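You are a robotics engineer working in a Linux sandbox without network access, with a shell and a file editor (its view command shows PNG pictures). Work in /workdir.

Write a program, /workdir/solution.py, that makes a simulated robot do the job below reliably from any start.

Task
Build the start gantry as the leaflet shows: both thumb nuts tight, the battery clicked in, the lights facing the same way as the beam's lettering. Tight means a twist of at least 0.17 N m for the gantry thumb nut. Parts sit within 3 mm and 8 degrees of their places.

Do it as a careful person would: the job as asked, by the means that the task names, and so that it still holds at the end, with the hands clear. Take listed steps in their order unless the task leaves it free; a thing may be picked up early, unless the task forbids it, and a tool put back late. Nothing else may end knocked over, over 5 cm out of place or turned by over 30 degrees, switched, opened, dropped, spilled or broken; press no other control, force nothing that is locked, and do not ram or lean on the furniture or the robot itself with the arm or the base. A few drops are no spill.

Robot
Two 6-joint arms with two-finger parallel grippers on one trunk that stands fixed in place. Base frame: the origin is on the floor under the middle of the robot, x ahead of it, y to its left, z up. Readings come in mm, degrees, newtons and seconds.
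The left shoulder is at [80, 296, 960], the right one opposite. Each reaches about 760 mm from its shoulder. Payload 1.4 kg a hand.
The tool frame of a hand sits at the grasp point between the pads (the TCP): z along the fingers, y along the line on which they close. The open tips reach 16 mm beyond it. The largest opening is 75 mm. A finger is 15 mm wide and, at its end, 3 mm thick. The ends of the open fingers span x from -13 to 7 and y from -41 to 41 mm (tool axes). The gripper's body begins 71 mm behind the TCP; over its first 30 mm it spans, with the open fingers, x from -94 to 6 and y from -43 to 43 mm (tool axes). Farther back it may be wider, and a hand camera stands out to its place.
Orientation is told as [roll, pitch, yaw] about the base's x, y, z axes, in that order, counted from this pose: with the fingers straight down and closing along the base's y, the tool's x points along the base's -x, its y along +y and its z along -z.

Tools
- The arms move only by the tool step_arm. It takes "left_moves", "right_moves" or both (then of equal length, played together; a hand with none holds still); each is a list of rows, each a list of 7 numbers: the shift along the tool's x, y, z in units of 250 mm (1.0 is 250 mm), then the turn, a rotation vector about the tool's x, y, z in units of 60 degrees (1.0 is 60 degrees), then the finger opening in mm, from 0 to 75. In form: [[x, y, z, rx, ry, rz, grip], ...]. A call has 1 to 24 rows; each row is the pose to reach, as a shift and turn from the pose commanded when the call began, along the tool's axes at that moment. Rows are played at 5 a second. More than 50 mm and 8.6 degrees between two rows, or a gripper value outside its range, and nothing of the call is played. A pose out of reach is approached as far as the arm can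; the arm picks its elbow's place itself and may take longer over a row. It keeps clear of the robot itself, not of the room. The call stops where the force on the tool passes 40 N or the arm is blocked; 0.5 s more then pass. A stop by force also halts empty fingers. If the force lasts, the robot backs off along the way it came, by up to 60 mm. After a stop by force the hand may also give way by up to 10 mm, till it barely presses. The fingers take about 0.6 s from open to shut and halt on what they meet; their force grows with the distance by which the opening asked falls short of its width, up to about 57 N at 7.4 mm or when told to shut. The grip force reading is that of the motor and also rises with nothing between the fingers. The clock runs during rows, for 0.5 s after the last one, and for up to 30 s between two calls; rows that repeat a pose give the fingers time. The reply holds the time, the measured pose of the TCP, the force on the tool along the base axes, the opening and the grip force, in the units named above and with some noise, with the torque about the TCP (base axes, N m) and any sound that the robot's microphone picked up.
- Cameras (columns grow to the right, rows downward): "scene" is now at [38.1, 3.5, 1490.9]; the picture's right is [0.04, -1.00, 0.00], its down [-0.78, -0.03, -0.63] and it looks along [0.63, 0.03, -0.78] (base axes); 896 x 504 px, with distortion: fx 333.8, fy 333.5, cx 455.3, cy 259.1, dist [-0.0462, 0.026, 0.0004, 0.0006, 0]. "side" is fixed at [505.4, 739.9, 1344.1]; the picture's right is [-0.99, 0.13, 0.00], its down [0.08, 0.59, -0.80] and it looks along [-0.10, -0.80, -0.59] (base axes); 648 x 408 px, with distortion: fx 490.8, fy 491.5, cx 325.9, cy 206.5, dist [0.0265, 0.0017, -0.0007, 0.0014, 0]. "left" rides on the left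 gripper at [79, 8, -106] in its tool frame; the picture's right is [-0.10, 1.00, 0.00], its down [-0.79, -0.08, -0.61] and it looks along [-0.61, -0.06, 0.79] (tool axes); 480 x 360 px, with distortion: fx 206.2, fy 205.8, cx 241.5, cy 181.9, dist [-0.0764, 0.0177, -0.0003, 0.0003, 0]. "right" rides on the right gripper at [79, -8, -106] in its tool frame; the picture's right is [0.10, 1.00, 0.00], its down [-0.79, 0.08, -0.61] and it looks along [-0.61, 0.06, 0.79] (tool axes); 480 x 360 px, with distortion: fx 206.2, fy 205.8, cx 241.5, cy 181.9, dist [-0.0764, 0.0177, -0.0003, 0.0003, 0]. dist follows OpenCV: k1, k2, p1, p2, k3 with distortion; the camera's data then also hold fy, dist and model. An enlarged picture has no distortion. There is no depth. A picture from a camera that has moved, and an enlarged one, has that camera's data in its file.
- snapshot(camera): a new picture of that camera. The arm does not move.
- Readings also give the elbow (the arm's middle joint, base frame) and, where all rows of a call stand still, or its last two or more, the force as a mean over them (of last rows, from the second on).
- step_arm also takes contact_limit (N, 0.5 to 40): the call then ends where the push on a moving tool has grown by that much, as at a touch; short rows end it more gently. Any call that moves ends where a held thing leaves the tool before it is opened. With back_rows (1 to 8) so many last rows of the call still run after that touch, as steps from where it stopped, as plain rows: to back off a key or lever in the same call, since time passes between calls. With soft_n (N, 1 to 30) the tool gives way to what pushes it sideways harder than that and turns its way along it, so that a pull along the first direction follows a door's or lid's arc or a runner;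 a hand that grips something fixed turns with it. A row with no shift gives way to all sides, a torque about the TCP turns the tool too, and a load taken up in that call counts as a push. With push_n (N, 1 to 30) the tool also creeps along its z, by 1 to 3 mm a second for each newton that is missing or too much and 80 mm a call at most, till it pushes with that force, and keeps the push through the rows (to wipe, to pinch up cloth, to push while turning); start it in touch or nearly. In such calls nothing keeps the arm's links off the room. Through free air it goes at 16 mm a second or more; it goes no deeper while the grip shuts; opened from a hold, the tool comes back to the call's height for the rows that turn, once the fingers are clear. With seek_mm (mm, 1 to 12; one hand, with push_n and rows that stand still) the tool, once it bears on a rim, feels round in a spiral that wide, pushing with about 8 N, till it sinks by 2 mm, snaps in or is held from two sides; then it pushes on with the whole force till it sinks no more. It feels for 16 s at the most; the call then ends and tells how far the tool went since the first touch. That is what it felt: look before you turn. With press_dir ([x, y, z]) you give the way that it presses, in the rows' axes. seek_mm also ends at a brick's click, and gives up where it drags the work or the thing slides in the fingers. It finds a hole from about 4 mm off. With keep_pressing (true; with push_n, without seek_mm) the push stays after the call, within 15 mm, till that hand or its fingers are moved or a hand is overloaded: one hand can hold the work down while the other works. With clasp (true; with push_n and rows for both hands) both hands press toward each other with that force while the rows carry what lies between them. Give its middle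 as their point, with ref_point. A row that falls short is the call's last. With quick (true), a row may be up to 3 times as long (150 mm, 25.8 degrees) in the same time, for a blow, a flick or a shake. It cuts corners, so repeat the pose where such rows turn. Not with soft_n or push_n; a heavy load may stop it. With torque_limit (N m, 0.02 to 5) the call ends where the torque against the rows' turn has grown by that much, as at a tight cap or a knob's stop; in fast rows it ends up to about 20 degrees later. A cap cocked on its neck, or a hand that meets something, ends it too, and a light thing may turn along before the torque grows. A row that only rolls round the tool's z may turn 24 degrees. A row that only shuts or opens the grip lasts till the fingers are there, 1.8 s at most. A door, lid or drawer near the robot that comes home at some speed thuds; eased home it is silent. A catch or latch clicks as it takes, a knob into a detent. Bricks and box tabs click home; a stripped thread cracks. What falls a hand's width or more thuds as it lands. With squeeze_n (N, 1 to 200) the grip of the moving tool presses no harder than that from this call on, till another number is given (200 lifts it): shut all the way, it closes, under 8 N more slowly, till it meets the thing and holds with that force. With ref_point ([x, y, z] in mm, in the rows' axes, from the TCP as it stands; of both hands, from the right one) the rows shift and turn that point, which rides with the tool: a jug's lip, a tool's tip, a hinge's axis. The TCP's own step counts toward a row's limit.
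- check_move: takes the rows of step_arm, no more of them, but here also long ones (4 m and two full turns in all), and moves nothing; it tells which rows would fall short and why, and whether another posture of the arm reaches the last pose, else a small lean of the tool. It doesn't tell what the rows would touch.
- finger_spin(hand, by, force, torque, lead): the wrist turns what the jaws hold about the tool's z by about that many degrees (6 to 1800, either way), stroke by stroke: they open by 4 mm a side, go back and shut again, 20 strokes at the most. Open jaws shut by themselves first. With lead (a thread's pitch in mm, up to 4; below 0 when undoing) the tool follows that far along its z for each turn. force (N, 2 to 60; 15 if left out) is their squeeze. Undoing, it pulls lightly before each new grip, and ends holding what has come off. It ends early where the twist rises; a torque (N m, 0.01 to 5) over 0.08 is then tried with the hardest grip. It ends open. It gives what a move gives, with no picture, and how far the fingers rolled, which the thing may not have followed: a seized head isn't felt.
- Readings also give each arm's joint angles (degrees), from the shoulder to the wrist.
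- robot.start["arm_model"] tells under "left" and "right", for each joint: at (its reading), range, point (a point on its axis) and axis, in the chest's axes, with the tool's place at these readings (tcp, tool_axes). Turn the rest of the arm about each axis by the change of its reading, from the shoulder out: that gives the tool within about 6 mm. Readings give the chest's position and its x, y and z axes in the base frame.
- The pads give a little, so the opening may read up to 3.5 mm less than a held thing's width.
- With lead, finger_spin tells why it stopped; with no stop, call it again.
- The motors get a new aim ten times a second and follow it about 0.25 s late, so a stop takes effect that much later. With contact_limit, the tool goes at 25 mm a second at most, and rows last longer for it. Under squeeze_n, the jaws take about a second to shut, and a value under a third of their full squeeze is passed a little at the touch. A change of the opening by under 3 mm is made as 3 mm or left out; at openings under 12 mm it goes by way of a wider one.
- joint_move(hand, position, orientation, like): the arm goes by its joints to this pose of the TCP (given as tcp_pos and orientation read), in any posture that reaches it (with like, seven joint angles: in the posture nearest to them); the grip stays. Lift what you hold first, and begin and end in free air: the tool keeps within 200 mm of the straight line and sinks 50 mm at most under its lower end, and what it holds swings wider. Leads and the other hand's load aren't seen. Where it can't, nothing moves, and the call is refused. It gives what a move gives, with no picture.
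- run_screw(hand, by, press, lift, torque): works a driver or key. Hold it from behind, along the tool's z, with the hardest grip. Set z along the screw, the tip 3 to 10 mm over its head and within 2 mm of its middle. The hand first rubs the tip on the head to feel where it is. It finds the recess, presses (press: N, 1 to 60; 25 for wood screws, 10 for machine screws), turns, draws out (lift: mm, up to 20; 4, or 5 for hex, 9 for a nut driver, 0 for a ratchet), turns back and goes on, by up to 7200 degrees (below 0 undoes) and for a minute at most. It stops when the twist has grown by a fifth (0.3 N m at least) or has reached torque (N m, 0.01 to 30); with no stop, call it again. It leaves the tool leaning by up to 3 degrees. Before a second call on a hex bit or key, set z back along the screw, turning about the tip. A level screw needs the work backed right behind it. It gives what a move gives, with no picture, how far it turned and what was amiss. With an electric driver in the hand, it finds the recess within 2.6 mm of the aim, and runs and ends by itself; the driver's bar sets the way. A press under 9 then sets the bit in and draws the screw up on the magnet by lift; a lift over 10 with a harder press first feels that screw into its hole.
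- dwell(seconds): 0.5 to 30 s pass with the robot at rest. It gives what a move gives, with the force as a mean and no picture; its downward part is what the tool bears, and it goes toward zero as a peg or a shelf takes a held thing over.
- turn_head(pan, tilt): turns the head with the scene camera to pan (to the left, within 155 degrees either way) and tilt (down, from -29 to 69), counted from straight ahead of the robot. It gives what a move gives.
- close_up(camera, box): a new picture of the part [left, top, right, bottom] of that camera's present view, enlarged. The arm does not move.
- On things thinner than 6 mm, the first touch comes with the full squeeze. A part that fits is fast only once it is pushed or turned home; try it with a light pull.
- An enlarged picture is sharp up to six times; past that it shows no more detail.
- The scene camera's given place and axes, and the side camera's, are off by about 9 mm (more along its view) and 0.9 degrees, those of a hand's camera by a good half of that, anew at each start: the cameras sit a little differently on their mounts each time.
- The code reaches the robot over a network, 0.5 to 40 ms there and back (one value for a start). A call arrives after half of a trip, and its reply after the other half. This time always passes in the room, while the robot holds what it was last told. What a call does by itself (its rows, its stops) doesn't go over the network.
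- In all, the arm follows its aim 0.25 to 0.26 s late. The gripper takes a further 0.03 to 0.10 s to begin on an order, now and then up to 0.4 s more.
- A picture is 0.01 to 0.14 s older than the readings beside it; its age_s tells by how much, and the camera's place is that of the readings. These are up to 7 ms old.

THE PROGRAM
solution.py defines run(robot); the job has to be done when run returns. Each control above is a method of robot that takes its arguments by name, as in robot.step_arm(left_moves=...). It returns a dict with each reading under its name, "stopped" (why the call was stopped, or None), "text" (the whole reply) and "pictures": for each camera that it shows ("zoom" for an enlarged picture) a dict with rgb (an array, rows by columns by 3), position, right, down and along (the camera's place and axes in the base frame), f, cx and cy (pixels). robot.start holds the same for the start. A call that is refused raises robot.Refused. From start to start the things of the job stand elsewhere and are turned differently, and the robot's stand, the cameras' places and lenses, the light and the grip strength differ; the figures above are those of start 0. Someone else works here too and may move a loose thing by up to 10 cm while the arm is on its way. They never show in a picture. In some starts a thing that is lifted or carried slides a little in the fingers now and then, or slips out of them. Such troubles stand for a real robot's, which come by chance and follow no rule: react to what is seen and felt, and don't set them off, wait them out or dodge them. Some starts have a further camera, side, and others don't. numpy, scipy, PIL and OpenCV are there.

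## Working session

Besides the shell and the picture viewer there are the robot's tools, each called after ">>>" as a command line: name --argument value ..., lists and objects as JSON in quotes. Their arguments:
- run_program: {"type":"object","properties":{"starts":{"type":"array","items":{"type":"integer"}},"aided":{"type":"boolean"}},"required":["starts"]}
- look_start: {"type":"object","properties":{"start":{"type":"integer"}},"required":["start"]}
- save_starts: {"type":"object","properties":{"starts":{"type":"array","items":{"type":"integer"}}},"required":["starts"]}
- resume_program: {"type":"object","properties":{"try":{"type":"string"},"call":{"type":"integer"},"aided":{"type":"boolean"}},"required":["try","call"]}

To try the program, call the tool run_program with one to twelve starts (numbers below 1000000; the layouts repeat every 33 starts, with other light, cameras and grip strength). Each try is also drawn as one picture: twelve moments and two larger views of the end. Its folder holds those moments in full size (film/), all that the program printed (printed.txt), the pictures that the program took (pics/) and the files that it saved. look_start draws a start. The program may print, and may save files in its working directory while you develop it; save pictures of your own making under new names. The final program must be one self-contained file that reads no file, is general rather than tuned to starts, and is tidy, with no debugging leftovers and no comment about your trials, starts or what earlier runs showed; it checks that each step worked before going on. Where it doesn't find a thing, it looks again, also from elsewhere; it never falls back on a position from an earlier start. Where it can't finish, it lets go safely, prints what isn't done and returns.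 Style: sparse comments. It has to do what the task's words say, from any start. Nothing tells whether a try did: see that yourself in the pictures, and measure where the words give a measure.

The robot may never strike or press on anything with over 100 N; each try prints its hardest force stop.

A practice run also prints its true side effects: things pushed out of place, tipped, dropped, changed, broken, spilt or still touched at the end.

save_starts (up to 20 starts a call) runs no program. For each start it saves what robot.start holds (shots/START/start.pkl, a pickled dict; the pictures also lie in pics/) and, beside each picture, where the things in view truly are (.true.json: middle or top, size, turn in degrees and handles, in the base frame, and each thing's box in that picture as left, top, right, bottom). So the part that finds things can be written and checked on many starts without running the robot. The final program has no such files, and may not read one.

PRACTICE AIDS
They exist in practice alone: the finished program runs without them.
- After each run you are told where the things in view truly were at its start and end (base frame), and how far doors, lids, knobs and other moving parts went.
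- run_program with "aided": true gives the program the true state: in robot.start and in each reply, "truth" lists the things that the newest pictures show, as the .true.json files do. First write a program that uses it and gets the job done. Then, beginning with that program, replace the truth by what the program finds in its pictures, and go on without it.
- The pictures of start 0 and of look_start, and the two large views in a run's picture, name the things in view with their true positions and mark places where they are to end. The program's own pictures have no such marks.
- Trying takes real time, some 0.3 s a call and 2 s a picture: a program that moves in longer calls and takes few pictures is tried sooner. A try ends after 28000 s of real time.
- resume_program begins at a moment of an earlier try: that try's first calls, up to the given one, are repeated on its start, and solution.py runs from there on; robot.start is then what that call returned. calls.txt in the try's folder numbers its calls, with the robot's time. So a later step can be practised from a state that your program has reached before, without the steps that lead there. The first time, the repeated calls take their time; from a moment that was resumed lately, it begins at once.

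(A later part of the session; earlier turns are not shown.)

```bash
cd /workdir && cat src/a_geom.py src/b_shapes.py
```

```text
"""Builds the start gantry: finds the parts, plans grasps and regrasps, and fits each part under the hand's camera."""
import collections
import contextlib
import copy
import functools
import itertools
import math
import traceback  #D

import cv2
import numpy as np
from scipy.spatial.distance import cdist
from scipy.spatial.transform import Rotation

RAD = math.pi / 180
TABLE = 740.0
SIDE = {'left': 1, 'right': -1}
OTHER = {'left': 'right', 'right': 'left'}
EX, EY, EZ = np.eye(3)


# ---------------------------------------------------------------- frames

def unit(v):
    v = np.asarray(v, float)
    return v / (np.linalg.norm(v, axis=-1, keepdims=True) + 1e-12)


def rx(a):
    c, s = math.cos(a), math.sin(a)
    return np.array([[1, 0, 0], [0, c, -s], [0, s, c]])


def ry(a):
    c, s = math.cos(a), math.sin(a)
    return np.array([[c, 0, s], [0, 1, 0], [-s, 0, c]])


def rz(a):
    c, s = math.cos(a), math.sin(a)
    return np.array([[c, -s, 0], [s, c, 0], [0, 0, 1]])


def tf(p=(0, 0, 0), R=None):
    T = np.eye(4)
    T[:3, 3] = p
    if R is not None:
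        T[:3, :3] = R
    return T


def inv(T):
    return tf(-T[:3, :3].T @ T[:3, 3], T[:3, :3].T)


def apply(T, P):
    return np.asarray(P, float) @ T[:3, :3].T + T[:3, 3]


def rotvec(R):
    return Rotation.from_matrix(R[:3, :3]).as_rotvec()


def turn(v):
    return cv2.Rodrigues(np.asarray(v, float))[0]


def nudged(T, d):
    """T shifted by d[:3] and turned about its own origin by d[3:], both in the outer axes."""
    return tf(T[:3, 3] + d[:3], turn(d[3:6]) @ T[:3, :3])


def gap(A, B):
    """The nudge that takes B to A."""
    return np.r_[A[:3, 3] - B[:3, 3], rotvec(A[:3, :3] @ B[:3, :3].T)]


def lever(arm):
    """Turns a nudge about one point into the same nudge about a point that lies `arm` away."""
    M = np.eye(6)
    M[:3, 3:] = np.cross(arm, np.eye(3))
    return M


def axes(T):
    return np.kron(np.eye(2), T[:3, :3])


def variance(shift, angle):
    """The covariance of a nudge with these standard errors, in mm and degrees."""
    return np.diag(np.r_[np.broadcast_to(shift, 3), np.broadcast_to(angle, 3) * RAD] ** 2)


def raised(T, dz):
    return tf((0, 0, dz)) @ T


def backed_off(T, distance):
    return T @ tf((0, 0, -distance))


def heading(T):
    return math.atan2(T[1, 0], T[0, 0])


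def read_pose(reply, hand):
    R = Rotation.from_euler('xyz', reply[hand + '_orientation'], degrees=True).as_matrix()
    return tf(reply[hand + '_tcp_pos'], R @ np.diag([-1.0, 1, -1]))


def camera_pose(picture):
    U, _, V = np.linalg.svd(np.array([picture['right'], picture['down'], picture['along']], float).T)
    return tf(picture['position'], U @ V)


# ---------------------------------------------------------------- arm kinematics

Q_LOW = np.array([-100, -60, -80, -84, -84, -114]) * RAD
Q_HIGH = np.array([100, 110, 78, 84, 84, 114]) * RAD
CHAIN = (((0, 0, 0), 2), ((20, 0, 0), 1), ((0, 0, 264), 1), ((245, 0, 60), 1), ((74, 0, 0), 2), ((0, 0, 0), 0))
WRIST_TO_TOOL = tf((166.3, 0, -44), ry(90 * RAD))
MASSES = ((1, (0, 0, 132), 1.4), (2, (125, 0, 50), 1.0), (3, (60, 0, 40), 0.5), (4, (30, 0, 0), 0.4),
          (5, (75, 0, -8), 0.75))


def shoulder(hand):
    return np.array([60, 300 * SIDE[hand], 960.0])


def links(hand, q):
    """The frames at the six joints and at the tool, for one set of joint angles or for many."""
    T, frames = tf(shoulder(hand)), []
    for j, (offset, axis) in enumerate(CHAIN):
        A = np.tile(tf(offset), q.shape[:-1] + (1, 1))
        a, b = (axis + 1) % 3, (axis + 2) % 3
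        A[..., a, a] = A[..., b, b] = np.cos(q[..., j])
        A[..., b, a] = np.sin(q[..., j])
        A[..., a, b] = -A[..., b, a]
        T = T @ A
        frames.append(T)
    return frames + [T @ WRIST_TO_TOOL]


def fk(hand, q):
    return links(hand, q)[6]


def joint_lines(frames):
    return np.array([T[:3, a] for T, (_, a) in zip(frames, CHAIN)]), np.array([T[:3, 3] for T in frames[:6]])


def jacobian(hand, q, point=None):
    frames = links(hand, q)
    ways, places = joint_lines(frames)
    return np.vstack([np.cross(ways, (frames[6][:3, 3] if point is None else point) - places).T, ways.T])


def wrist_lever(hand, q):
    """The longest lever by which an upright push on the tool bears on a joint of the wrist."""
    frames = links(hand, q)
    return np.max([abs(np.cross(T[..., :3, axis], (frames[6] - T)[..., :3, 3])[..., 2])
                   for T, (_, axis) in zip(frames[3:], CHAIN[3:])], axis=0)


def loads(hand, q):
    """The torque of the arm's own weight on each joint, in N m."""
    frames = links(hand, q)
    ways, places = joint_lines(frames)
    torque = np.zeros(6)
    for last, centre, mass in MASSES:
        arm = apply(frames[last], centre) - places
        torque[:last + 1] += (ways[:, 1] * arm[:, 0] - ways[:, 0] * arm[:, 1])[:last + 1] * mass * 9.81e-3
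    return torque


def ik(hand, T):
    """Joint angles for one tool pose or for many; not a number where the arm is too short."""
    W = T @ inv(WRIST_TO_TOOL)
    w = W[..., :3, 3] - shoulder(hand)
    q1 = np.arctan2(w[..., 1], w[..., 0])
    c, s = np.cos(q1)[..., None], np.sin(q1)[..., None]
    ahead, aside = c * W[..., 0, :3] + s * W[..., 1, :3], c * W[..., 1, :3] - s * W[..., 0, :3]
    pitch = np.arctan2(-W[..., 2, 0], ahead[..., 0])
    r = np.hypot(w[..., 0], w[..., 1]) - 20 - 74 * np.cos(pitch)
    z = w[..., 2] + 74 * np.sin(pitch)
    a, b, d = 264, math.hypot(245, 60), np.hypot(r, z)
    with np.errstate(invalid='ignore'):
        q2 = np.arctan2(r, z) - np.arccos((a * a + d * d - b * b) / (2 * a * d))
        q3 = math.pi - np.arccos((a * a + b * b - d * d) / (2 * a * b)) - math.atan2(245, 60)
    return np.stack([q1, q2, q3, pitch - q2 - q3, np.arcsin(aside[..., 0].clip(-1, 1)),
                     np.arctan2(-aside[..., 2], aside[..., 1])], -1)


def room(q):
    """How many degrees the joints keep from the ends of their ranges; below 0 out of reach."""
    return np.nan_to_num(np.minimum(q - Q_LOW, Q_HIGH - q).min(-1) / RAD, nan=-99)


def read_joints(reply, hand):
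    """The joint readings, sharpened by the finer reading of the tool's pose."""
    j, s = reply[hand + '_joint angles'], SIDE[hand]
    q = np.array([-s * j[0], j[1], j[3] - 90, j[4], s * (j[5] - 90), -s * j[6]]) * RAD
    w = np.array([10] * 3 + [18 / RAD] * 3)
    A = np.vstack([jacobian(hand, q) * w[:, None], np.eye(6) * 20 / RAD])
    b = np.r_[gap(read_pose(reply, hand), fk(hand, q)) * w, np.zeros(6)]
    return q + np.linalg.lstsq(A, b, rcond=None)[0]


# ---------------------------------------------------------------- the parts' shapes

ANY, RED, YELLOW, GREEN, ORANGE, BLUE, GREY, DARK, WHITE, TEAL, WOOD, SHADE, CHEQUER = range(13)


def ring(radius, n=24, centre=(0, 0)):
    a = np.arange(n) * 2 * math.pi / n
    return np.c_[np.cos(a), np.sin(a)] * radius + centre


def rectangle(x0, x1, y0, y1):
    return np.array([(x0, y0), (x1, y0), (x1, y1), (x0, y1)], float)


def sides(outline):
    """Start, vector and outward normal of each side of an anticlockwise outline."""
    d = np.roll(outline, -1, 0) - outline
    return outline, d, unit(np.c_[d[:, 1], -d[:, 0]])


def lifted(xy, z):
    xy = np.atleast_2d(xy)
    return np.c_[xy, np.full(len(xy), float(z))]


class Shape:
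    """Convex solids and painted marks, sampled along their edges and over their skin; true within `rough` mm."""

    def __init__(self, step, grain, rough=0.2):
        self.step, self.grain, self.rough = step, grain, rough
        self.hulls, self.blocks, self.edges, self.skin = [], [], [], []

    def line(self, F, a, b, n1, n2, out, colour, radius=0.0, crease=True):
        length = np.linalg.norm(b - a)
        n = max(1, round(length / self.step))
        R = F[:3, :3]
        rest = np.r_[R @ unit(b - a), R @ n1, R @ n2, R @ out, radius, crease, colour, length / n, len(self.edges)]
        points = apply(F, a + np.outer((np.arange(n) + 0.5) / n, b - a))
        self.edges.append(np.c_[points, np.tile(rest, (n, 1))])

    def patch(self, F, corner, u, v, normal, colour, outline=None):
        nu, nv = (max(1, round(np.linalg.norm(d) / self.grain)) for d in (u, v))
        a, b = (g.reshape(-1, 1) for g in np.meshgrid((np.arange(nu) + 0.5) / nu, (np.arange(nv) + 0.5) / nv))
        P = corner + a * u + b * v
        if outline is not None:
            start, _, out = sides(outline)
            P = P[(P[:, :2] @ out.T <= (start * out).sum(1)).all(1)]
        rest = np.r_[F[:3, :3] @ normal, np.linalg.norm(np.cross(u, v)) / (nu * nv), colour]
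        self.skin.append(np.c_[apply(F, P), np.tile(rest, (len(P), 1))])

    def prism(self, outline, z0, z1, colour, F=tf(), radius=0.0, edges=True, block=True):
        start, d, out = sides(outline)
        lo, hi = outline.min(0), outline.max(0)
        normals = np.vstack([lifted(out, 0), EZ, -EZ]) @ F[:3, :3].T
        offsets = np.r_[(start * out).sum(1), z1, -z0] - 0.3 * radius - 0.15
        self.hulls.append((normals, offsets + normals @ F[:3, 3]))
        if block:
            self.blocks.append((F @ tf(np.r_[(lo + hi) / 2, (z0 + z1) / 2]), np.r_[hi - lo, z1 - z0] / 2))
        for z, n in ((z0, -EZ), (z1, EZ)):
            self.patch(F, np.r_[lo, z], (hi - lo)[0] * EX, (hi - lo)[1] * EY, n, colour, outline)
        core = outline - radius * (out + np.roll(out, 1, 0))
        out = lifted(out, 0)
        for i, (a, b) in enumerate(zip(core, np.roll(core, -1, 0))):
            self.patch(F, np.r_[start[i], z0], np.r_[d[i], 0], (z1 - z0) * EZ, out[i], colour)
            if edges:
                low, high, sharp = z0 + radius, z1 - radius, radius < 0.7
                for z, n in ((low, -EZ), (high, EZ)):
                    self.line(F, np.r_[a, z], np.r_[b, z], out[i], n, out[i] + n, colour, radius, sharp)
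                self.line(F, np.r_[a, low], np.r_[a, high], out[i], out[i - 1], out[i] + out[i - 1], colour,
                          radius, sharp and len(outline) == 4)

    def box(self, x0, x1, y0, y1, z0, z1, colour, **more):
        self.prism(rectangle(x0, x1, y0, y1), z0, z1, colour, **more)

    def loft(self, low, high, colour, edges=True, capped=False):
        """A tapering block between two anticlockwise quadrangles."""
        rise, run = high - low, np.roll(low, -1, 0) - low
        out = unit(np.cross(run, rise))
        normals = np.vstack([out, -EZ, EZ])
        self.hulls.append((normals, (normals * np.vstack([low, low[0], high[0]])).sum(1) - 0.15))
        for i in range(4 * edges):
            top = high[(i + 1) % 4] - high[i]
            self.patch(tf(), low[i] + (run[i] - top) / 4, (run[i] + top) / 2, rise[i] - (run[i] - top) / 2, out[i], colour)
            self.line(tf(), low[i], high[i], out[i], out[i - 1], out[i] + out[i - 1], colour, crease=False)
            if capped:
                self.line(tf(), high[i], high[(i + 1) % 4], out[i], EZ, out[i] + EZ, colour, crease=False)

    def rim(self, outline, which, colour, F):
        start, d, out = (lifted(v, 0) for v in sides(outline))
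        for i in which:
            self.line(F, start[i], start[i] + d[i], EZ, EZ, out[i], colour)

    def mark(self, outline, z, colour, F=tf(), edges=True):
        start, _, out = sides(outline)
        self.rim(outline, range(len(outline) * edges), colour, F @ tf((0, 0, z)))
        for S in self.skin:
            P = apply(inv(F), S[:, :3])
            inside = (P[:, :2] @ out.T <= (start * out).sum(1)).all(1) & (abs(P[:, 2] - z) < 0.5)
            S[inside & (S[:, 3:6] @ F[:3, 2] > 0.9), 7] = colour

    def socket(self, x, half, wall, z0, z1, colour, edges=True):
        a, b = half
        self.box(x - a - wall, x + a + wall, -b - wall, -b, z0, z1, colour, edges=False)
        self.box(x - a - wall, x + a + wall, b, b + wall, z0, z1, colour, edges=False)
        self.box(x - a - wall, x - a, -b, b, z0, z1, colour, edges=False)
        self.box(x + a, x + a + wall, -b, b, z0, z1, colour, edges=False)
        start, d, out = (lifted(v, 0) for v in sides(rectangle(x - a - wall, x + a + wall, -b - wall, b + wall)))
        for i, corner in enumerate(start + z1 * EZ if edges else ()):
            self.line(tf(), corner, corner + d[i], out[i], EZ, out[i] + EZ, colour)
            self.line(tf(), corner - (z1 - z0) * EZ, corner, out[i], out[i - 1], out[i] + out[i - 1], colour)

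    def done(self):
        self.edges, self.skin = np.vstack([np.zeros((0, 20))] + self.edges), np.vstack(self.skin)
        self.normals = np.vstack([n for n, _ in self.hulls])
        self.offsets = np.concatenate([d for _, d in self.hulls])
        self.firsts = np.cumsum([0] + [len(d) for _, d in self.hulls[:-1]])
        self.corners = np.vstack([apply(T, half * CUBE) for T, half in self.blocks])
        self.centre = (self.corners.min(0) + self.corners.max(0)) / 2
        self.reach = np.linalg.norm(self.corners - self.centre, axis=1).max()
        return self

    def hides(self, points, eye):
        """Which of the points this shape hides from the eye; both are given in its frame."""
        if not len(points):
            return np.zeros(0, bool)
        height = points @ self.normals.T - self.offsets
        rate = (eye - points) @ self.normals.T
        t = -height / np.where(abs(rate) < 1e-9, 1e-9, rate)
        enter = np.maximum.reduceat(np.where(rate < 0, t, 0), self.firsts, axis=1)
        leave = np.minimum.reduceat(np.where(rate >= 0, t, 1), self.firsts, axis=1)
        return (np.maximum(enter, 0) < np.minimum(leave, 1)).any(1)


CUBE = np.array(list(itertools.product((-1, 1), repeat=3)), float)
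FRONT = tf(R=rx(90 * RAD))
TABLE_DEPTH, TABLE_WIDTH = 525.0, 1045.0
ROD_X, ROD_TOP, PLATE, TOWER, BEAM = 125.0, 159.0, 6.8, 120.0, 16.0
LIGHT_X = {'red': -30.0, 'yellow': 0.0, 'green': 30.0}
FLAG_X, BATTERY_X, PEG = D('flagx', 72.0), D('batx', -72.0), 12.0


def base_shape():
    s = Shape(2.0, 4.7)
    s.box(-149.7, 149.7, -34.9, 34.9, PLATE - 4.9, PLATE, DARK, radius=0.6)
    s.box(-140, 140, -25, 25, 0, PLATE - 4.9, ANY, edges=False)
    for i, j in itertools.product(range(-7, 8), range(-1, 2)):
        if (i + j) % 2 == 0:
            s.mark(rectangle(-7, 7, -7, 7) + (14 * i, 14 * j), PLATE + 0.4, WHITE)
    for x in (-ROD_X, ROD_X):
        s.socket(x, (13, 13), 3, PLATE, PLATE + 8, DARK, edges=False)
        s.prism(ring(2.95, 12, (x, 0)), PLATE, ROD_TOP - 0.7, ANY)
        s.mark(ring(2.1, 12, (x, 0)), ROD_TOP, ANY)
    return s.done()


def beam_shape():
    s = Shape(1.5, 4.0)
    t = D('beam', 16.0)
    s.box(-D('beaml', 143), D('beaml', 143), -D('beamw', 13), D('beamw', 13), 0, t, BLUE, radius=D('beamr', 0.01))
    for F, z in ((tf(), t), (tf(R=rx(math.pi)), 0)):
        for x in (-D('holex', ROD_X), D('holex', ROD_X)):
            s.mark(ring(D('holer', 3.4), 16, (x, 0)), z, ANY, F)
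        h = D('sqhole', 5.35)
        for x in (-D('lightx', 30), 0, D('lightx', 30), D('flagx', 72.0)):
            s.mark(rectangle(x - h, x + h, -h, h), z, ANY, F)
    bx = D('batx', -72.0)
    s.socket(bx, (D('sockl', 13.6), D('sockw', 9.15)), 3, t, t + D('sockh', 7), BLUE)
    for x in (-D('studx', 6), D('studx', 6)):
        s.mark(ring(D('studr', 3), 12, (bx + x, 0)), t + D('studz', 0.1), WHITE)
    s.mark(rectangle(-38, 38, 3, 13), 13, ANY, FRONT, edges=False)
    return s.done()


def tower_shape():
    s = Shape(1.5, 4.0)
    w = D('towerw', 12.0)
    s.box(-w, w, -w, w, D('tower0', 0), D('tower1', TOWER), GREY, radius=D('towerr', 0.71))
    for F, z in ((tf(), TOWER), (tf(R=rx(math.pi)), 0)):
        s.mark(ring(D('bore', 3.4), 16), z, ANY, F)
    return s.done()


def nut_shape():
    """The rims run through the middle of the knurl, and the sides along its crests."""
    s = Shape(1.0, 2.0, 0.45)
    s.prism(ring(D('nutr', 12.1), 36), D('nut0', 0.5), D('nut1', 12.0), ORANGE)
    for side in s.edges[2::3]:
        side[:, :2] *= D('crest', 1.035)
    s.mark(ring(D('insr', 4.6), 16), D('insz', 12.3), ANY)
    s.mark(ring(D('nutbore', 2.8), 16), D('insz', 12.3), ANY)
    return s.done()


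def battery_shape():
    s = Shape(1.0, 2.0)
    s.box(-D('batw', 13), D('batw', 13), -D('batt', 8.5), D('batt', 8.5), 0, D('batl', 46), DARK, radius=D('batr', 1.3))
    w = D('labw', 12.4)
    s.mark(rectangle(-w, w, D('s0', 36.7), D('s1', 40.6)), D('batt', 8.5), TEAL, FRONT)
    s.mark(rectangle(-w, w, D('s2', 33.3), D('s3', 35.05)), D('batt', 8.5), TEAL, FRONT)
    s.mark(rectangle(-9, 9, 7, 29), 8.5, ANY, FRONT, edges=False)
    return s.done()


def light_shape(colour):
    s = Shape(1.0, 2.0)
    p = D('peg', 5.0)
    s.box(-p, p, -p, p, 0, PEG, colour, radius=D('pegr', 0.5))
    s.box(-D('lw', 12), D('lw', 12), -D('ld', 10), D('ld', 10), D('l0', PEG), D('l1', 40), colour, radius=D('lr', 2.0))
    s.prism(ring(D('ringr', 10.0), 24, (0, D('ringz', 26.6))), D('ld', 10), D('ringd', 13), DARK, FRONT)
    s.mark(ring(D('ringi', 8.7), 24, (0, D('ringz', 26.6))), D('ringd', 13), ANY, FRONT)
    return s.done()


def flag_shape():
    s = Shape(1.0, 2.0)
    p = D('peg', 5.0)
    s.box(-p, p, -p, p, 0, PEG, WHITE, radius=D('pegr', 0.5))
    s.box(-D('fw', 9), D('fw', 9), -D('fw', 9), D('fw', 9), D('f0', PEG), D('f1', 34.0), WHITE, radius=D('fr', 1.5))
    s.prism(ring(D('poler', 1.5), 8), D('f1', 34.0), D('pole1', 88), ANY)
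    x0, x1, z0, z1 = D('cx0', 1.2), D('cx1', 37.3), D('cz0', 59), D('cz1', 86)
    s.box(x0, x1, -0.4, 0.4, z0, z1, WHITE, edges=False)
    for F, sign in ((FRONT, 1), (tf(R=rz(math.pi)) @ FRONT, -1)):
        for i, j in itertools.product(range(4), range(3)):
            a, b = sorted(sign * (x0 + (x1 - x0) * k / 4) for k in (i, i + 1))
            s.mark(rectangle(a, b, z0 + (z1 - z0) * j / 3, z0 + (z1 - z0) * (j + 1) / 3), 0.4, ANY, F)
    return s.done()


def hand_shape(width):
    """The fingers at this opening and the gripper's body, in the tool's frame."""
    s = Shape(1.0, 4.0)
    stations = ((-62, -80, 1, 25), (-45, D('b3', -56.2), D('i3', 2.4), D('t3', 21.7)), (D('z2', -11.1), D('b2', -29.7), D('i2', 1.0), D('t2', 7.55)),
                (D('z1', 2.4), D('b1', -16.9), D('i1', 0.12), D('t1', 5.15)), (16, D('b0', -4.65), D('i0', 0.13), D('t0', 2.7)))
    for side in (1, -1):
        rings = [lifted(rectangle(back, 6.5, *sorted(side * (width / 2 + np.array(faces)))), z)
                 for z, back, *faces in stations]
        for k in range(4):
            s.loft(rings[k], rings[k + 1], DARK, edges=k > 0, capped=k == 3)
    s.box(-94, 12, -width / 2 - 26, width / 2 + 26, -95, -54, ANY, edges=False)
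    return s.done()


def leaflet_shape():
    """A tent of two leaning sheets, from the middle of its front foot; only that foot stands out from the wall."""
    s = Shape(4.0, 10.0)
    front, w = tf(R=rx(-D('lean', 17) * RAD)), D('leafw', 210)
    for F in (front, tf((0, 160, 0), rz(math.pi)) @ front):
        s.box(-w, w, 0, 0.4, 0, 300, ANY, F=F, edges=False)
    for strip in ((-w, w, 0, 12), (-w, 12 - w, 0, 90), (w - 12, w, 0, 90)):
        s.mark(rectangle(*strip), 0, WHITE, front @ FRONT, edges=False)
    s.rim(rectangle(-w, w, 0, 90), (0, 1, 3), WHITE, front @ FRONT)
    return s.done()


def rack_shape():
    s = Shape(1.5, 4.0)
    s.box(-D('rackl', 104.7), D('rackl', 104.7), -D('rackw', 18), D('rackw', 18), 0, D('rackh', 16), ANY)
    for x in (-1.5, -0.5, 0.5, 1.5):
        s.mark(rectangle(-D('rackq', 5.6), D('rackq', 5.6), -D('rackq', 5.6), D('rackq', 5.6)) + (x * D('rackp', 52), 0), D('rackh', 16), SHADE)
    return s.done()


def table_shape():
    """The table's top, from its far right corner."""
    s = Shape(8.0, 40.0)
    top = rectangle(-TABLE_DEPTH, 0, 0, TABLE_WIDTH)
    s.prism(top, -0.4, 0, WOOD, edges=False)
    s.rim(top, (0, 1, 2), WOOD, tf())
    return s.done()
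```

```bash
cd /workdir && cat src/c_vision.py src/d_belief.py
```

```text
# ---------------------------------------------------------------- pictures

def soft(x):
    return 1 / (1 + np.exp(-np.clip(x, -20, 20)))


class View:
    """An undistorted picture with its camera; `pose` has the picture's right, down and along as its axes."""

    def __init__(self, picture, pose, wood):
        self.pose, self.f = pose, picture['f']
        self.middle = np.array([picture['cx'], picture['cy']])
        image = cv2.GaussianBlur(picture['rgb'].astype(np.float32) + 5, (0, 0), 0.7)
        self.size = np.array(image.shape[1::-1])
        some = image[::4, ::4].reshape(-1, 3)
        u, v = np.log(some[:, 0] / some[:, 1]), np.log(some[:, 2] / some[:, 1])
        woody = (u > 0.07) & (u < 0.4) & (v < -0.3) & (v > -0.62) & (some[:, 1] > 90)
        self.wood = np.median(some[woody], axis=0) if woody.mean() > 0.2 else np.asarray(wood)
        self.image = image * (np.array([200, 162, 106]) / self.wood).astype(np.float32)
        self.tone = np.sqrt(self.image)
        self.maps = {}

    def colour(self, kind):
        """How much each pixel looks like that colour, from 0 to 1."""
        if kind not in self.maps:
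            r, g, b = cv2.split(self.image)
            u, v, light = np.log(r / g), np.log(b / g), np.maximum(r, g)
            plain = soft((0.36 - (u - v)) / 0.04) * soft((0.3 - np.hypot(u, v + 0.08)) / 0.04)
            self.maps[kind] = {
                ANY: lambda: np.full_like(r, 0.5),
                RED: lambda: soft((u - 0.4) / 0.04) * soft((v + 0.58 * u) / 0.05),
                ORANGE: lambda: soft((u - 0.42) / 0.03) * soft((-0.58 * u - v) / 0.05) * soft((v + 1.1 + u) / 0.1),
                YELLOW: lambda: soft((0.5 - u) / 0.04) * soft((u + 0.08) / 0.03) * soft((-0.5 - 1.2 * abs(u) - v) / 0.06),
                GREEN: lambda: soft((-0.18 - u) / 0.04) * soft((-0.24 - v) / 0.04),
                TEAL: lambda: soft((-0.4 - u) / 0.07) * soft((v + 0.28) / 0.05) * soft((0.12 - v) / 0.05),
                BLUE: lambda: soft((v - 0.16) / 0.04) * soft((v - u - 0.25) / 0.05),
                GREY: lambda: plain * soft((light - 62) / 8),
                WHITE: lambda: soft((0.46 - (u - v)) / 0.04) * soft((u + 0.2) / 0.04) * soft((light - 105) / 12),
                DARK: lambda: soft((62 - light) / 7 + plain * 8) * soft((0.65 - np.hypot(u, v)) / 0.08),
                SHADE: lambda: soft((0.62 * cv2.blur(light, (41, 41)) - light) / 8),
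                CHEQUER: lambda: 2 * np.minimum(*(self.blurred(soft(x / 10) * soft((60 - r + b) / 6), 6)
                                                  for x in (b - 150, 90 - light))),
                WOOD: lambda: soft((u - v - 0.42) / 0.04) * soft((0.42 - u) / 0.03) * soft((u - 0.05) / 0.03)
                * soft((v + 0.88) / 0.05) * soft((light - 60) / 8),
            }[kind]().astype(np.float32)
        return self.maps[kind]

    def blurred(self, image, mm):
        """Blurs by so many millimetres on the table."""
        side = int(1.6 * mm * self.f / (self.pose[2, 3] - TABLE)) | 1
        for _ in range(3):
            image = cv2.blur(image, (side, side))
        return image

    def project(self, points):
        c = (np.atleast_2d(points) - self.pose[:3, 3]) @ self.pose[:3, :3]
        depth = np.maximum(c[:, 2], 1.0)
        return c[:, :2] / depth[:, None] * self.f + self.middle, depth

    def holds(self, uv, margin=2):
        u, v = uv[..., 0], uv[..., 1]
        return (u > margin) & (v > margin) & (u < self.size[0] - 1 - margin) & (v < self.size[1] - 1 - margin)

    def ray(self, uv):
        return unit(lifted((np.atleast_2d(uv) - self.middle) / self.f, 1) @ self.pose[:3, :3].T)

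    def on_plane(self, uv, z):
        d = self.ray(uv)
        return self.pose[:3, 3] + d * ((z - self.pose[2, 3]) / d[:, 2:])

    def hidden(self, points, blockers):
        out = np.zeros(len(points), bool)
        for shape, T in blockers:
            back = inv(T)
            out |= shape.hides(apply(back, points), apply(back, self.pose[:3, 3]))
        return out


def sample(image, uv):
    return cv2.remap(image, uv.astype(np.float32), None, cv2.INTER_LINEAR, borderMode=cv2.BORDER_REPLICATE)


def model_edges(view, shape, T, blockers):
    """The model's edge samples in sight, with their places, the ways across them and how they are seen."""
    E, eye = shape.edges, apply(inv(T), view.pose[:3, 3])
    sight = unit(eye - E[:, :3])
    f1, f2 = (sight * E[:, 6:9]).sum(1), (sight * E[:, 9:12]).sum(1)
    painted = (E[:, 6:9] * E[:, 9:12]).sum(1) > 0.999
    outline = f1 * f2 < 0
    keep = outline | ((np.minimum(f1, f2) > 0.12) & (E[:, 16] > 0))
    E, sight, border = E[keep], sight[keep], (outline | painted)[keep]
    index = np.nonzero(keep)[0]  #D
    across = np.cross(E[:, 3:6], sight)
    slant = np.linalg.norm(across, axis=1)
    across = unit(across) * np.sign((across * E[:, 12:15]).sum(1))[:, None]
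    P = E[:, :3] + E[:, 15:16] * np.where(border[:, None], across, unit(E[:, 12:15]))
    W = apply(T, P)
    keep = view.holds(view.project(W)[0], 3) & (slant > 0.2)
    keep[keep] = ~shape.hides(P[keep] + 0.3 * sight[keep], eye)
    keep[keep] = ~view.hidden(W[keep], blockers)
    global INDEX; INDEX = index[keep]  #D
    return (a[keep] for a in (E, P, across, border, slant))


def probes(view, shape, T, blockers=(), every=1):
    """Pixel, area and colour of the skin samples in sight; with an area below 0, of those round the outline."""
    S, eye = shape.skin[::every], apply(inv(T), view.pose[:3, 3])
    facing = (unit(eye - S[:, :3]) * S[:, 3:6]).sum(1)
    keep = (facing > 0.05) & (S[:, 7] != ANY)
    keep[keep] = ~shape.hides(S[keep, :3], eye)
    E, P, across, border, slant = (a[::2] for a in model_edges(view, shape, T, ()))
    P = P + 0.9 * shape.grain * across
    outside = border & (E[:, 17] != ANY)
    P = 2 * P - eye
    outside[outside] = ~shape.hides(P[outside], eye)
    W = apply(T, np.vstack([S[keep, :3], P[outside]]))
    area = np.r_[(S[:, 6] * facing)[keep] * every, -3 * shape.grain * (E[:, 18] * slant)[outside]]
    seen = ~view.hidden(W, blockers)
    return view.project(W[seen])[0], area[seen], np.r_[S[keep, 7], E[outside, 17]][seen].astype(int)


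def match(view, shape, T, shifts=np.zeros((1, 2)), blockers=(), every=1, surround=True):
    """For each shift in pixels: the area that has its expected colour, less the area that has not."""
    uv, area, kind = probes(view, shape, T, blockers, every)
    area = area if surround else area.clip(0)
    score = np.zeros(len(shifts))
    for k in np.unique(kind):
        at, own = uv[kind == k][None] + shifts[:, None], area[kind == k]
        score += ((2 * sample(view.colour(k), at) - (own > 0)) * view.holds(at)) @ own
    return score, np.maximum(area, 0) @ view.holds(uv) + 1e-6


def seen_edges(view, shape, T, blockers, span):
    """The model's edge samples in sight, each with the picture's edges found within `span` mm across it."""
    E, P, across, border, slant = model_edges(view, shape, T, blockers)
    if len(E) < 6:
        return None
    W, across = apply(T, P), across @ T[:3, :3].T
    uv, depth = view.project(W)
    along = view.project(W + 0.1 * E[:, 3:6] @ T[:3, :3].T)[0] - uv
    normal = unit(np.c_[along[:, 1], -along[:, 0]])
    normal *= np.sign(((view.project(W + 0.1 * across)[0] - uv) * normal).sum(1))[:, None]
    scale = view.f / depth
    half = int(max(4, span * np.median(scale) + 3))
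    steps = np.arange(-half, half + 1.0)
    at = uv[:, None] + steps[None, :, None] * normal[:, None]
    along = unit(along)[:, None]
    tone = sum(sample(view.tone, at + k * along) for k in (-1.2, 0, 1.2)) / 3
    slope = np.linalg.norm(tone[:, 2:] - tone[:, :-2], axis=2) * view.holds(at[:, 1:-1], 1)
    before, here, after = slope[:, :-2], slope[:, 1:-1], slope[:, 2:]
    strength = np.where((here > before) & (here >= after), here ** 2 / (here ** 2 + 0.9 ** 2), 0)
    offset = steps[2:-2] + 0.5 * (before - after) / np.minimum(before - 2 * here + after, -1e-6) * (strength > 0)
    kind = E[:, 17].astype(int)
    for k in np.unique(kind[kind != ANY]):
        rows = kind == k
        like = sample(view.colour(k), at[rows])
        inner, outer = like[:, :-4], like[:, 4:]
        strength[rows] *= (0.1 + 0.9 * inner) * np.where(border[rows, None], 1 - 0.7 * outer, 0.2 + 0.8 * outer)
    best = np.argsort(-strength, axis=1)[:, :6]
    global LAST; LAST = INDEX, (P - E[:, :3]) / np.maximum(E[:, 15:16], 1e-9)  #D
    return dict(P=P, uv=uv, normal=normal, scale=scale, length=E[:, 18] * slant, line=E[:, 19].astype(int),
                weight=np.minimum(E[:, 18] * slant * scale / 6, 1),
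                offset=np.take_along_axis(offset, best, 1), strength=np.take_along_axis(strength, best, 1))


def edge_terms(view, e, T, width):
    """Residuals in mm, their derivatives by a nudge of T, their weights, and how well each sample is backed."""
    W = apply(T, e['P'])
    uv, depth = view.project(W)
    miss = e['offset'] - ((uv - e['uv']) * e['normal']).sum(1)[:, None]
    sigma = np.maximum(width * e['scale'], 0.7)[:, None]
    share = e['strength'] * np.exp(-0.5 * (miss / sigma) ** 2)
    total = share.sum(1)
    residual = (share * miss).sum(1) / (total + 1e-9) / e['scale']
    slope = np.c_[e['normal'], -((uv - view.middle) * e['normal']).sum(1) / view.f] @ view.pose[:3, :3].T
    J = np.c_[slope, np.cross(W - T[:3, 3], slope)]
    backing = total / (total + 0.1)
    noise = 0.25 ** 2 + (0.8 / e['scale']) ** 2 + 0.3 * width ** 2
    return residual, J, e['weight'] * backing / noise, backing


def normal_equations(found, T, width):
    """The information and the pull on T, and how well each sample is backed.

    All edges may seem a little too far out or in, and each line a little on its own; that much says nothing."""
    M, backings = np.zeros((8, 8)), []
    for view, e in found:
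        residual, J, weight, backing = edge_terms(view, e, T, width)
        A = np.c_[J, np.hypot(0.35 / e['scale'], 0.08), residual]
        own = np.hypot(0.15 / e['scale'], 0.06)
        sums = np.array([np.bincount(e['line'], weight * own * column) for column in (*A.T, own)])
        M += (A.T * weight) @ A - sums[:8] / (1 + sums[8]) @ sums[:8].T
        backings.append(backing)
    M -= np.outer(M[6], M[6]) / (1 + M[6, 6])
    return M[:6, :6], M[:6, 7], np.concatenate(backings)


Fit = collections.namedtuple('Fit', 'score pose information backed length coloured')


def fit(views, shape, T, prior, blockers=(), width=1.6, expected=None):
    """Moves T till the shape's edges lie on the pictures', starting `width` mm wide; `prior` is an information."""
    expected = T if expected is None else expected
    for width in np.geomspace(width, shape.rough, max(2, round(math.log2(2 * width / shape.rough)))):
        found = [(v, seen_edges(v, shape, T, blockers, 2.5 * width)) for v in views]
        found = [(v, e) for v, e in found if e is not None]
        if not found:
            return Fit(-1e3, T, np.zeros((6, 6)), 0.0, 0.0, 0.0)
        for _ in range(5):
            H, pull, backing = normal_equations(found, T, width)
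            T = nudged(T, np.linalg.solve(H + prior, pull + prior @ gap(expected, T)))
    length = np.concatenate([e['length'] for _, e in found])
    (colour,), area = match(views[0], shape, T, blockers=blockers)
    off = gap(T, expected)
    return Fit(length @ (backing - 0.5) + colour / 12 - off @ prior @ off, T, H, np.average(backing, weights=length),
               length.sum(), max(colour / (area + 10), -1))


def slide(view, shape, T, span, blockers=(), level=False):
    """Shifts T across the view, or over the table, to where its colours match best."""
    for reach, n in ((span, 8), (span / 6, 3)):
        centre = apply(T, shape.centre)
        a, b = (EX, EY) if level else view.pose[:3, :2].T
        grid = np.array([i * a + j * b for i in range(-n, n + 1) for j in range(-n, n + 1)]) * reach / n
        score, _ = match(view, shape, T, view.project(centre + grid)[0] - view.project(centre)[0], blockers)
        T = tf(grid[np.argmax(score - 0.2 * np.linalg.norm(grid, axis=1))]) @ T
    return T


def track(views, shape, T, cov, spread, blockers, start=None):
    """The best fit of a shape that is expected at T, with that covariance and `spread` mm of doubt in its outline."""
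    cov = 3 * cov + variance(0.3, 0.15)
    prior, random = np.linalg.inv(cov), np.random.default_rng(0)
    best = max((fit(views, shape, T if start is None else start, prior, blockers, width, T)
                for width in (0.5, np.clip(1.5 * spread, 1.1, 2.4))), key=lambda f: f.score)
    if best.length < 25:
        return best
    for k in range(int(np.clip(2 * spread, 1, 24))):
        if best.backed > (0.8 if spread > 6 else 0.7) and (k or spread < 1.6):
            break
        guess = nudged(best.pose if k % 2 else T, 0.5 * random.multivariate_normal(np.zeros(6), cov) * (k > 0))
        guess = slide(views[0], shape, guess, 4 + 3 * spread, blockers)
        best = max(best, fit(views, shape, guess, prior, blockers, 2.4, T), key=lambda f: f.score)
    off = gap(best.pose, T)
    if off @ prior @ off > 5:
        freer = fit(views, shape, best.pose, prior / 12, blockers, 1.6, T)
        best = freer if freer.backed > best.backed + 0.025 else best
    return best


def resting(shape, R, xy):
    """The pose of a shape that lies on the table, turned by R, with its middle over xy."""
    low = (shape.corners @ R.T)[:, 2].min()
    return tf(np.r_[np.asarray(xy)[:2] - (R @ shape.centre)[:2], TABLE - low], R)


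def guesses(view, shape, rests, heart, point, span, blockers, keep):
    """The resting poses whose colours match best, with the shape's `heart` about in line with a point."""
    found = []
    every = max(1, len(shape.skin) // 600) | 1
    grid = np.array([(i, j, 0) for i in range(-6, 7) for j in range(-6, 7)]) * span / 6
    for R, period in rests:
        centre = view.on_plane(view.project(point)[0], apply(resting(shape, R, (0, 0)), heart)[2])[0]
        shifts = view.project(centre + grid)[0] - view.project(centre)[0]
        for yaw in np.linspace(0, period * RAD, math.ceil(period / min(20, 600 / shape.reach)), endpoint=False):
            T = tf(centre, rz(yaw) @ R) @ tf(-heart)
            score, _ = match(view, shape, T, shifts, blockers, every)
            found.append((score.max(), tf(grid[score.argmax()]) @ T))
    found.sort(key=lambda f: -f[0])
    best = []
    for _, T in found:
        if len(best) < keep and all(np.linalg.norm(gap(T, B)[3:]) > 25 * RAD for B in best):
            best.append(T)
    return best


# ---------------------------------------------------------------- what is believed about the arms and the parts

# Per joint: zero error, give under load, play in the gears, and what is left over at each pose.
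JOINT_ERRORS = np.array([[0] * 6, [0, 0.03, 0.18, 0.1, 0.4, 0.3], [-0.16, -0.07, -0.02, -0.05, -0.1, -0.12], [0] * 6]) * RAD
JOINT_DOUBTS = np.array([[1, 1.5, 2, 2.5, 1.5, 2], [0, 0.05, 0.12, 0.2, 0.3, 0.3], [0.03] * 6,
                         [0.06, 0.04, 0.04, 0.06, 0.08, 0.1]]) * RAD


class Belief:
    """A Kalman filter over the joints' errors and a tree of frames: the robot, its cameras and the things."""

    def __init__(self):
        self.cov = np.zeros((0, 0))
        self.slot, self.parent, self.local = {}, {}, {}
        self.errors, self.read, self.play = {}, {}, {}
        self.put('robot', None, tf(), variance((0, 0, 2), (0.05, 0.05, 0)))
        for hand in SIDE:
            self.reset(hand, np.diag(JOINT_DOUBTS.ravel() ** 2))
            self.errors[hand], self.play[hand] = JOINT_ERRORS.copy(), np.zeros(6)

    def reset(self, name, cov):
        if name not in self.slot:
            self.slot[name] = np.arange(len(cov)) + len(self.cov)
            self.cov = np.pad(self.cov, (0, len(cov)))
        at = self.slot[name]
        self.cov[at], self.cov[:, at] = 0, 0
        self.cov[np.ix_(at, at)] = cov

    def put(self, name, parent, T, cov):
        self.reset(name, cov)
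        self.parent[name], self.local[name] = parent, T

    def copy(self):
        return copy.deepcopy((self.cov, self.local, self.errors))

    def restore(self, saved):
        cov, local, self.errors = copy.deepcopy(saved)
        self.cov = np.pad(cov, (0, len(self.cov) - len(cov)))
        self.local.update(local)

    def loosen(self, name, cov, about=(0, 0, 0)):
        """Allows for an unseen move of a thing, turning about a point of its own."""
        M = lever(-self.local[name][:3, :3] @ about)
        self.cov[np.ix_(self.slot[name], self.slot[name])] += M @ cov @ M.T

    def moved(self, hand, q, last_way=None):
        """Takes new joint readings; `last_way` is the step by which a long move ended."""
        step = q - self.read.get(hand, q)
        self.read[hand] = q
        self.play[hand] = np.clip(self.play[hand] + step / (0.15 * RAD), -1, 1)
        if last_way is not None:
            self.play[hand] = np.where(abs(last_way) > 0.5 * RAD, np.sign(last_way), self.play[hand])
        keep = np.exp(-abs(step) / (0.4 * RAD))
        zeros, rest = self.slot[hand][:6], self.slot[hand][18:]
        self.errors[hand][3] *= keep
        self.cov[rest] *= keep[:, None]
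        self.cov[:, rest] *= keep
        self.cov[rest, rest] += (1 - keep ** 2) * JOINT_DOUBTS[3] ** 2
        self.cov[zeros, zeros] += (0.02 * RAD) ** 2 * abs(step).max()

    def misreading(self, hand, q, play):
        """By how much the joints truly stand beyond their readings there."""
        zero, give, slack, _ = self.errors[hand]
        return zero + give * loads(hand, q) + slack * play

    def joints(self, hand):
        q = self.read[hand]
        return q + self.misreading(hand, q, self.play[hand]) + self.errors[hand][3]

    def frame(self, name):
        """A frame's pose in the room, and how that is nudged by the filter's errors."""
        G = np.zeros((6, len(self.cov)))
        if name is None:
            return tf(), G
        if name in SIDE:
            q, parent = self.joints(name), 'robot'
            factors = np.r_[np.ones(6), loads(name, self.read[name]), self.play[name], np.ones(6)]
            local, own = fk(name, q), np.tile(jacobian(name, q), 4) * factors
        else:
            parent, local, own = self.parent[name], self.local[name], np.eye(6)
        outer, G = self.frame(parent)
        G = lever(outer[:3, :3] @ local[:3, 3]) @ G
        G[:, self.slot[name]] += axes(outer) @ own
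        return outer @ local, G

    def pose(self, name):
        if name in SIDE:
            return self.local['robot'] @ fk(name, self.joints(name))
        return tf() if name is None else self.pose(self.parent[name]) @ self.local[name]

    def between(self, observer, name):
        """A frame's pose in the observer's frame, and how that is nudged by the filter's errors."""
        (C, GC), (T, GT) = self.frame(observer), self.frame(name)
        return inv(C) @ T, axes(C).T @ (GT - lever(T[:3, 3] - C[:3, 3]) @ GC)

    def doubt(self, observer, name):
        """The covariance of a frame's pose against the observer's, in the room's axes."""
        A = axes(self.pose(observer)) @ self.between(observer, name)[1]
        return A @ self.cov @ A.T

    def excuse(self, observer, name, off):
        """Allows for a sighting that is much farther off than expected. Returns the noise to add to it."""
        cov = np.outer(off, off) + np.diag(off ** 2)
        free = np.zeros(6) if name in SIDE else np.ones(6) if self.parent[name] else np.array([1, 1, 0, 0, 0, 1])
        if free.any():
            A = axes(self.pose(self.parent[name]))
            self.loosen(name, A.T @ (cov * np.outer(free, free)) @ A)
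        return cov * np.outer(1 - free, 1 - free)

    def shift(self, change):
        for name, at in self.slot.items():
            if name in SIDE:
                self.errors[name] += change[at].reshape(4, 6)
            else:
                self.local[name] = nudged(self.local[name], change[at])

    def observe(self, observer, name, seen, information):
        """Takes a pose that was measured in the observer's frame and axes."""
        change = np.zeros(len(self.cov))
        for _ in range(2):
            T, A = self.between(observer, name)
            gain = self.cov @ A.T @ np.linalg.solve(np.eye(6) + information @ A @ self.cov @ A.T, information)
            more = gain @ (gap(seen, T) + A @ change) - change
            self.shift(more)
            change += more
        self.cov -= gain @ A @ self.cov
        self.cov = (self.cov + self.cov.T) / 2

    def hand_over(self, name, parent):
        """From now on the thing rides with this parent."""
        T, A = self.between(parent, name)
        F = np.eye(len(self.cov))
        F[self.slot[name]] = A
        self.cov = F @ self.cov @ F.T
        self.parent[name], self.local[name] = parent, T

    def relabel(self, name, symmetry):
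        """Names a thing's pose by another of the poses that look the same."""
        at, M = self.slot[name], lever(self.local[name][:3, :3] @ symmetry[:3, 3])
        self.cov[at] = M @ self.cov[at]
        self.cov[:, at] = self.cov[:, at] @ M.T
        self.local[name] = self.local[name] @ symmetry
```

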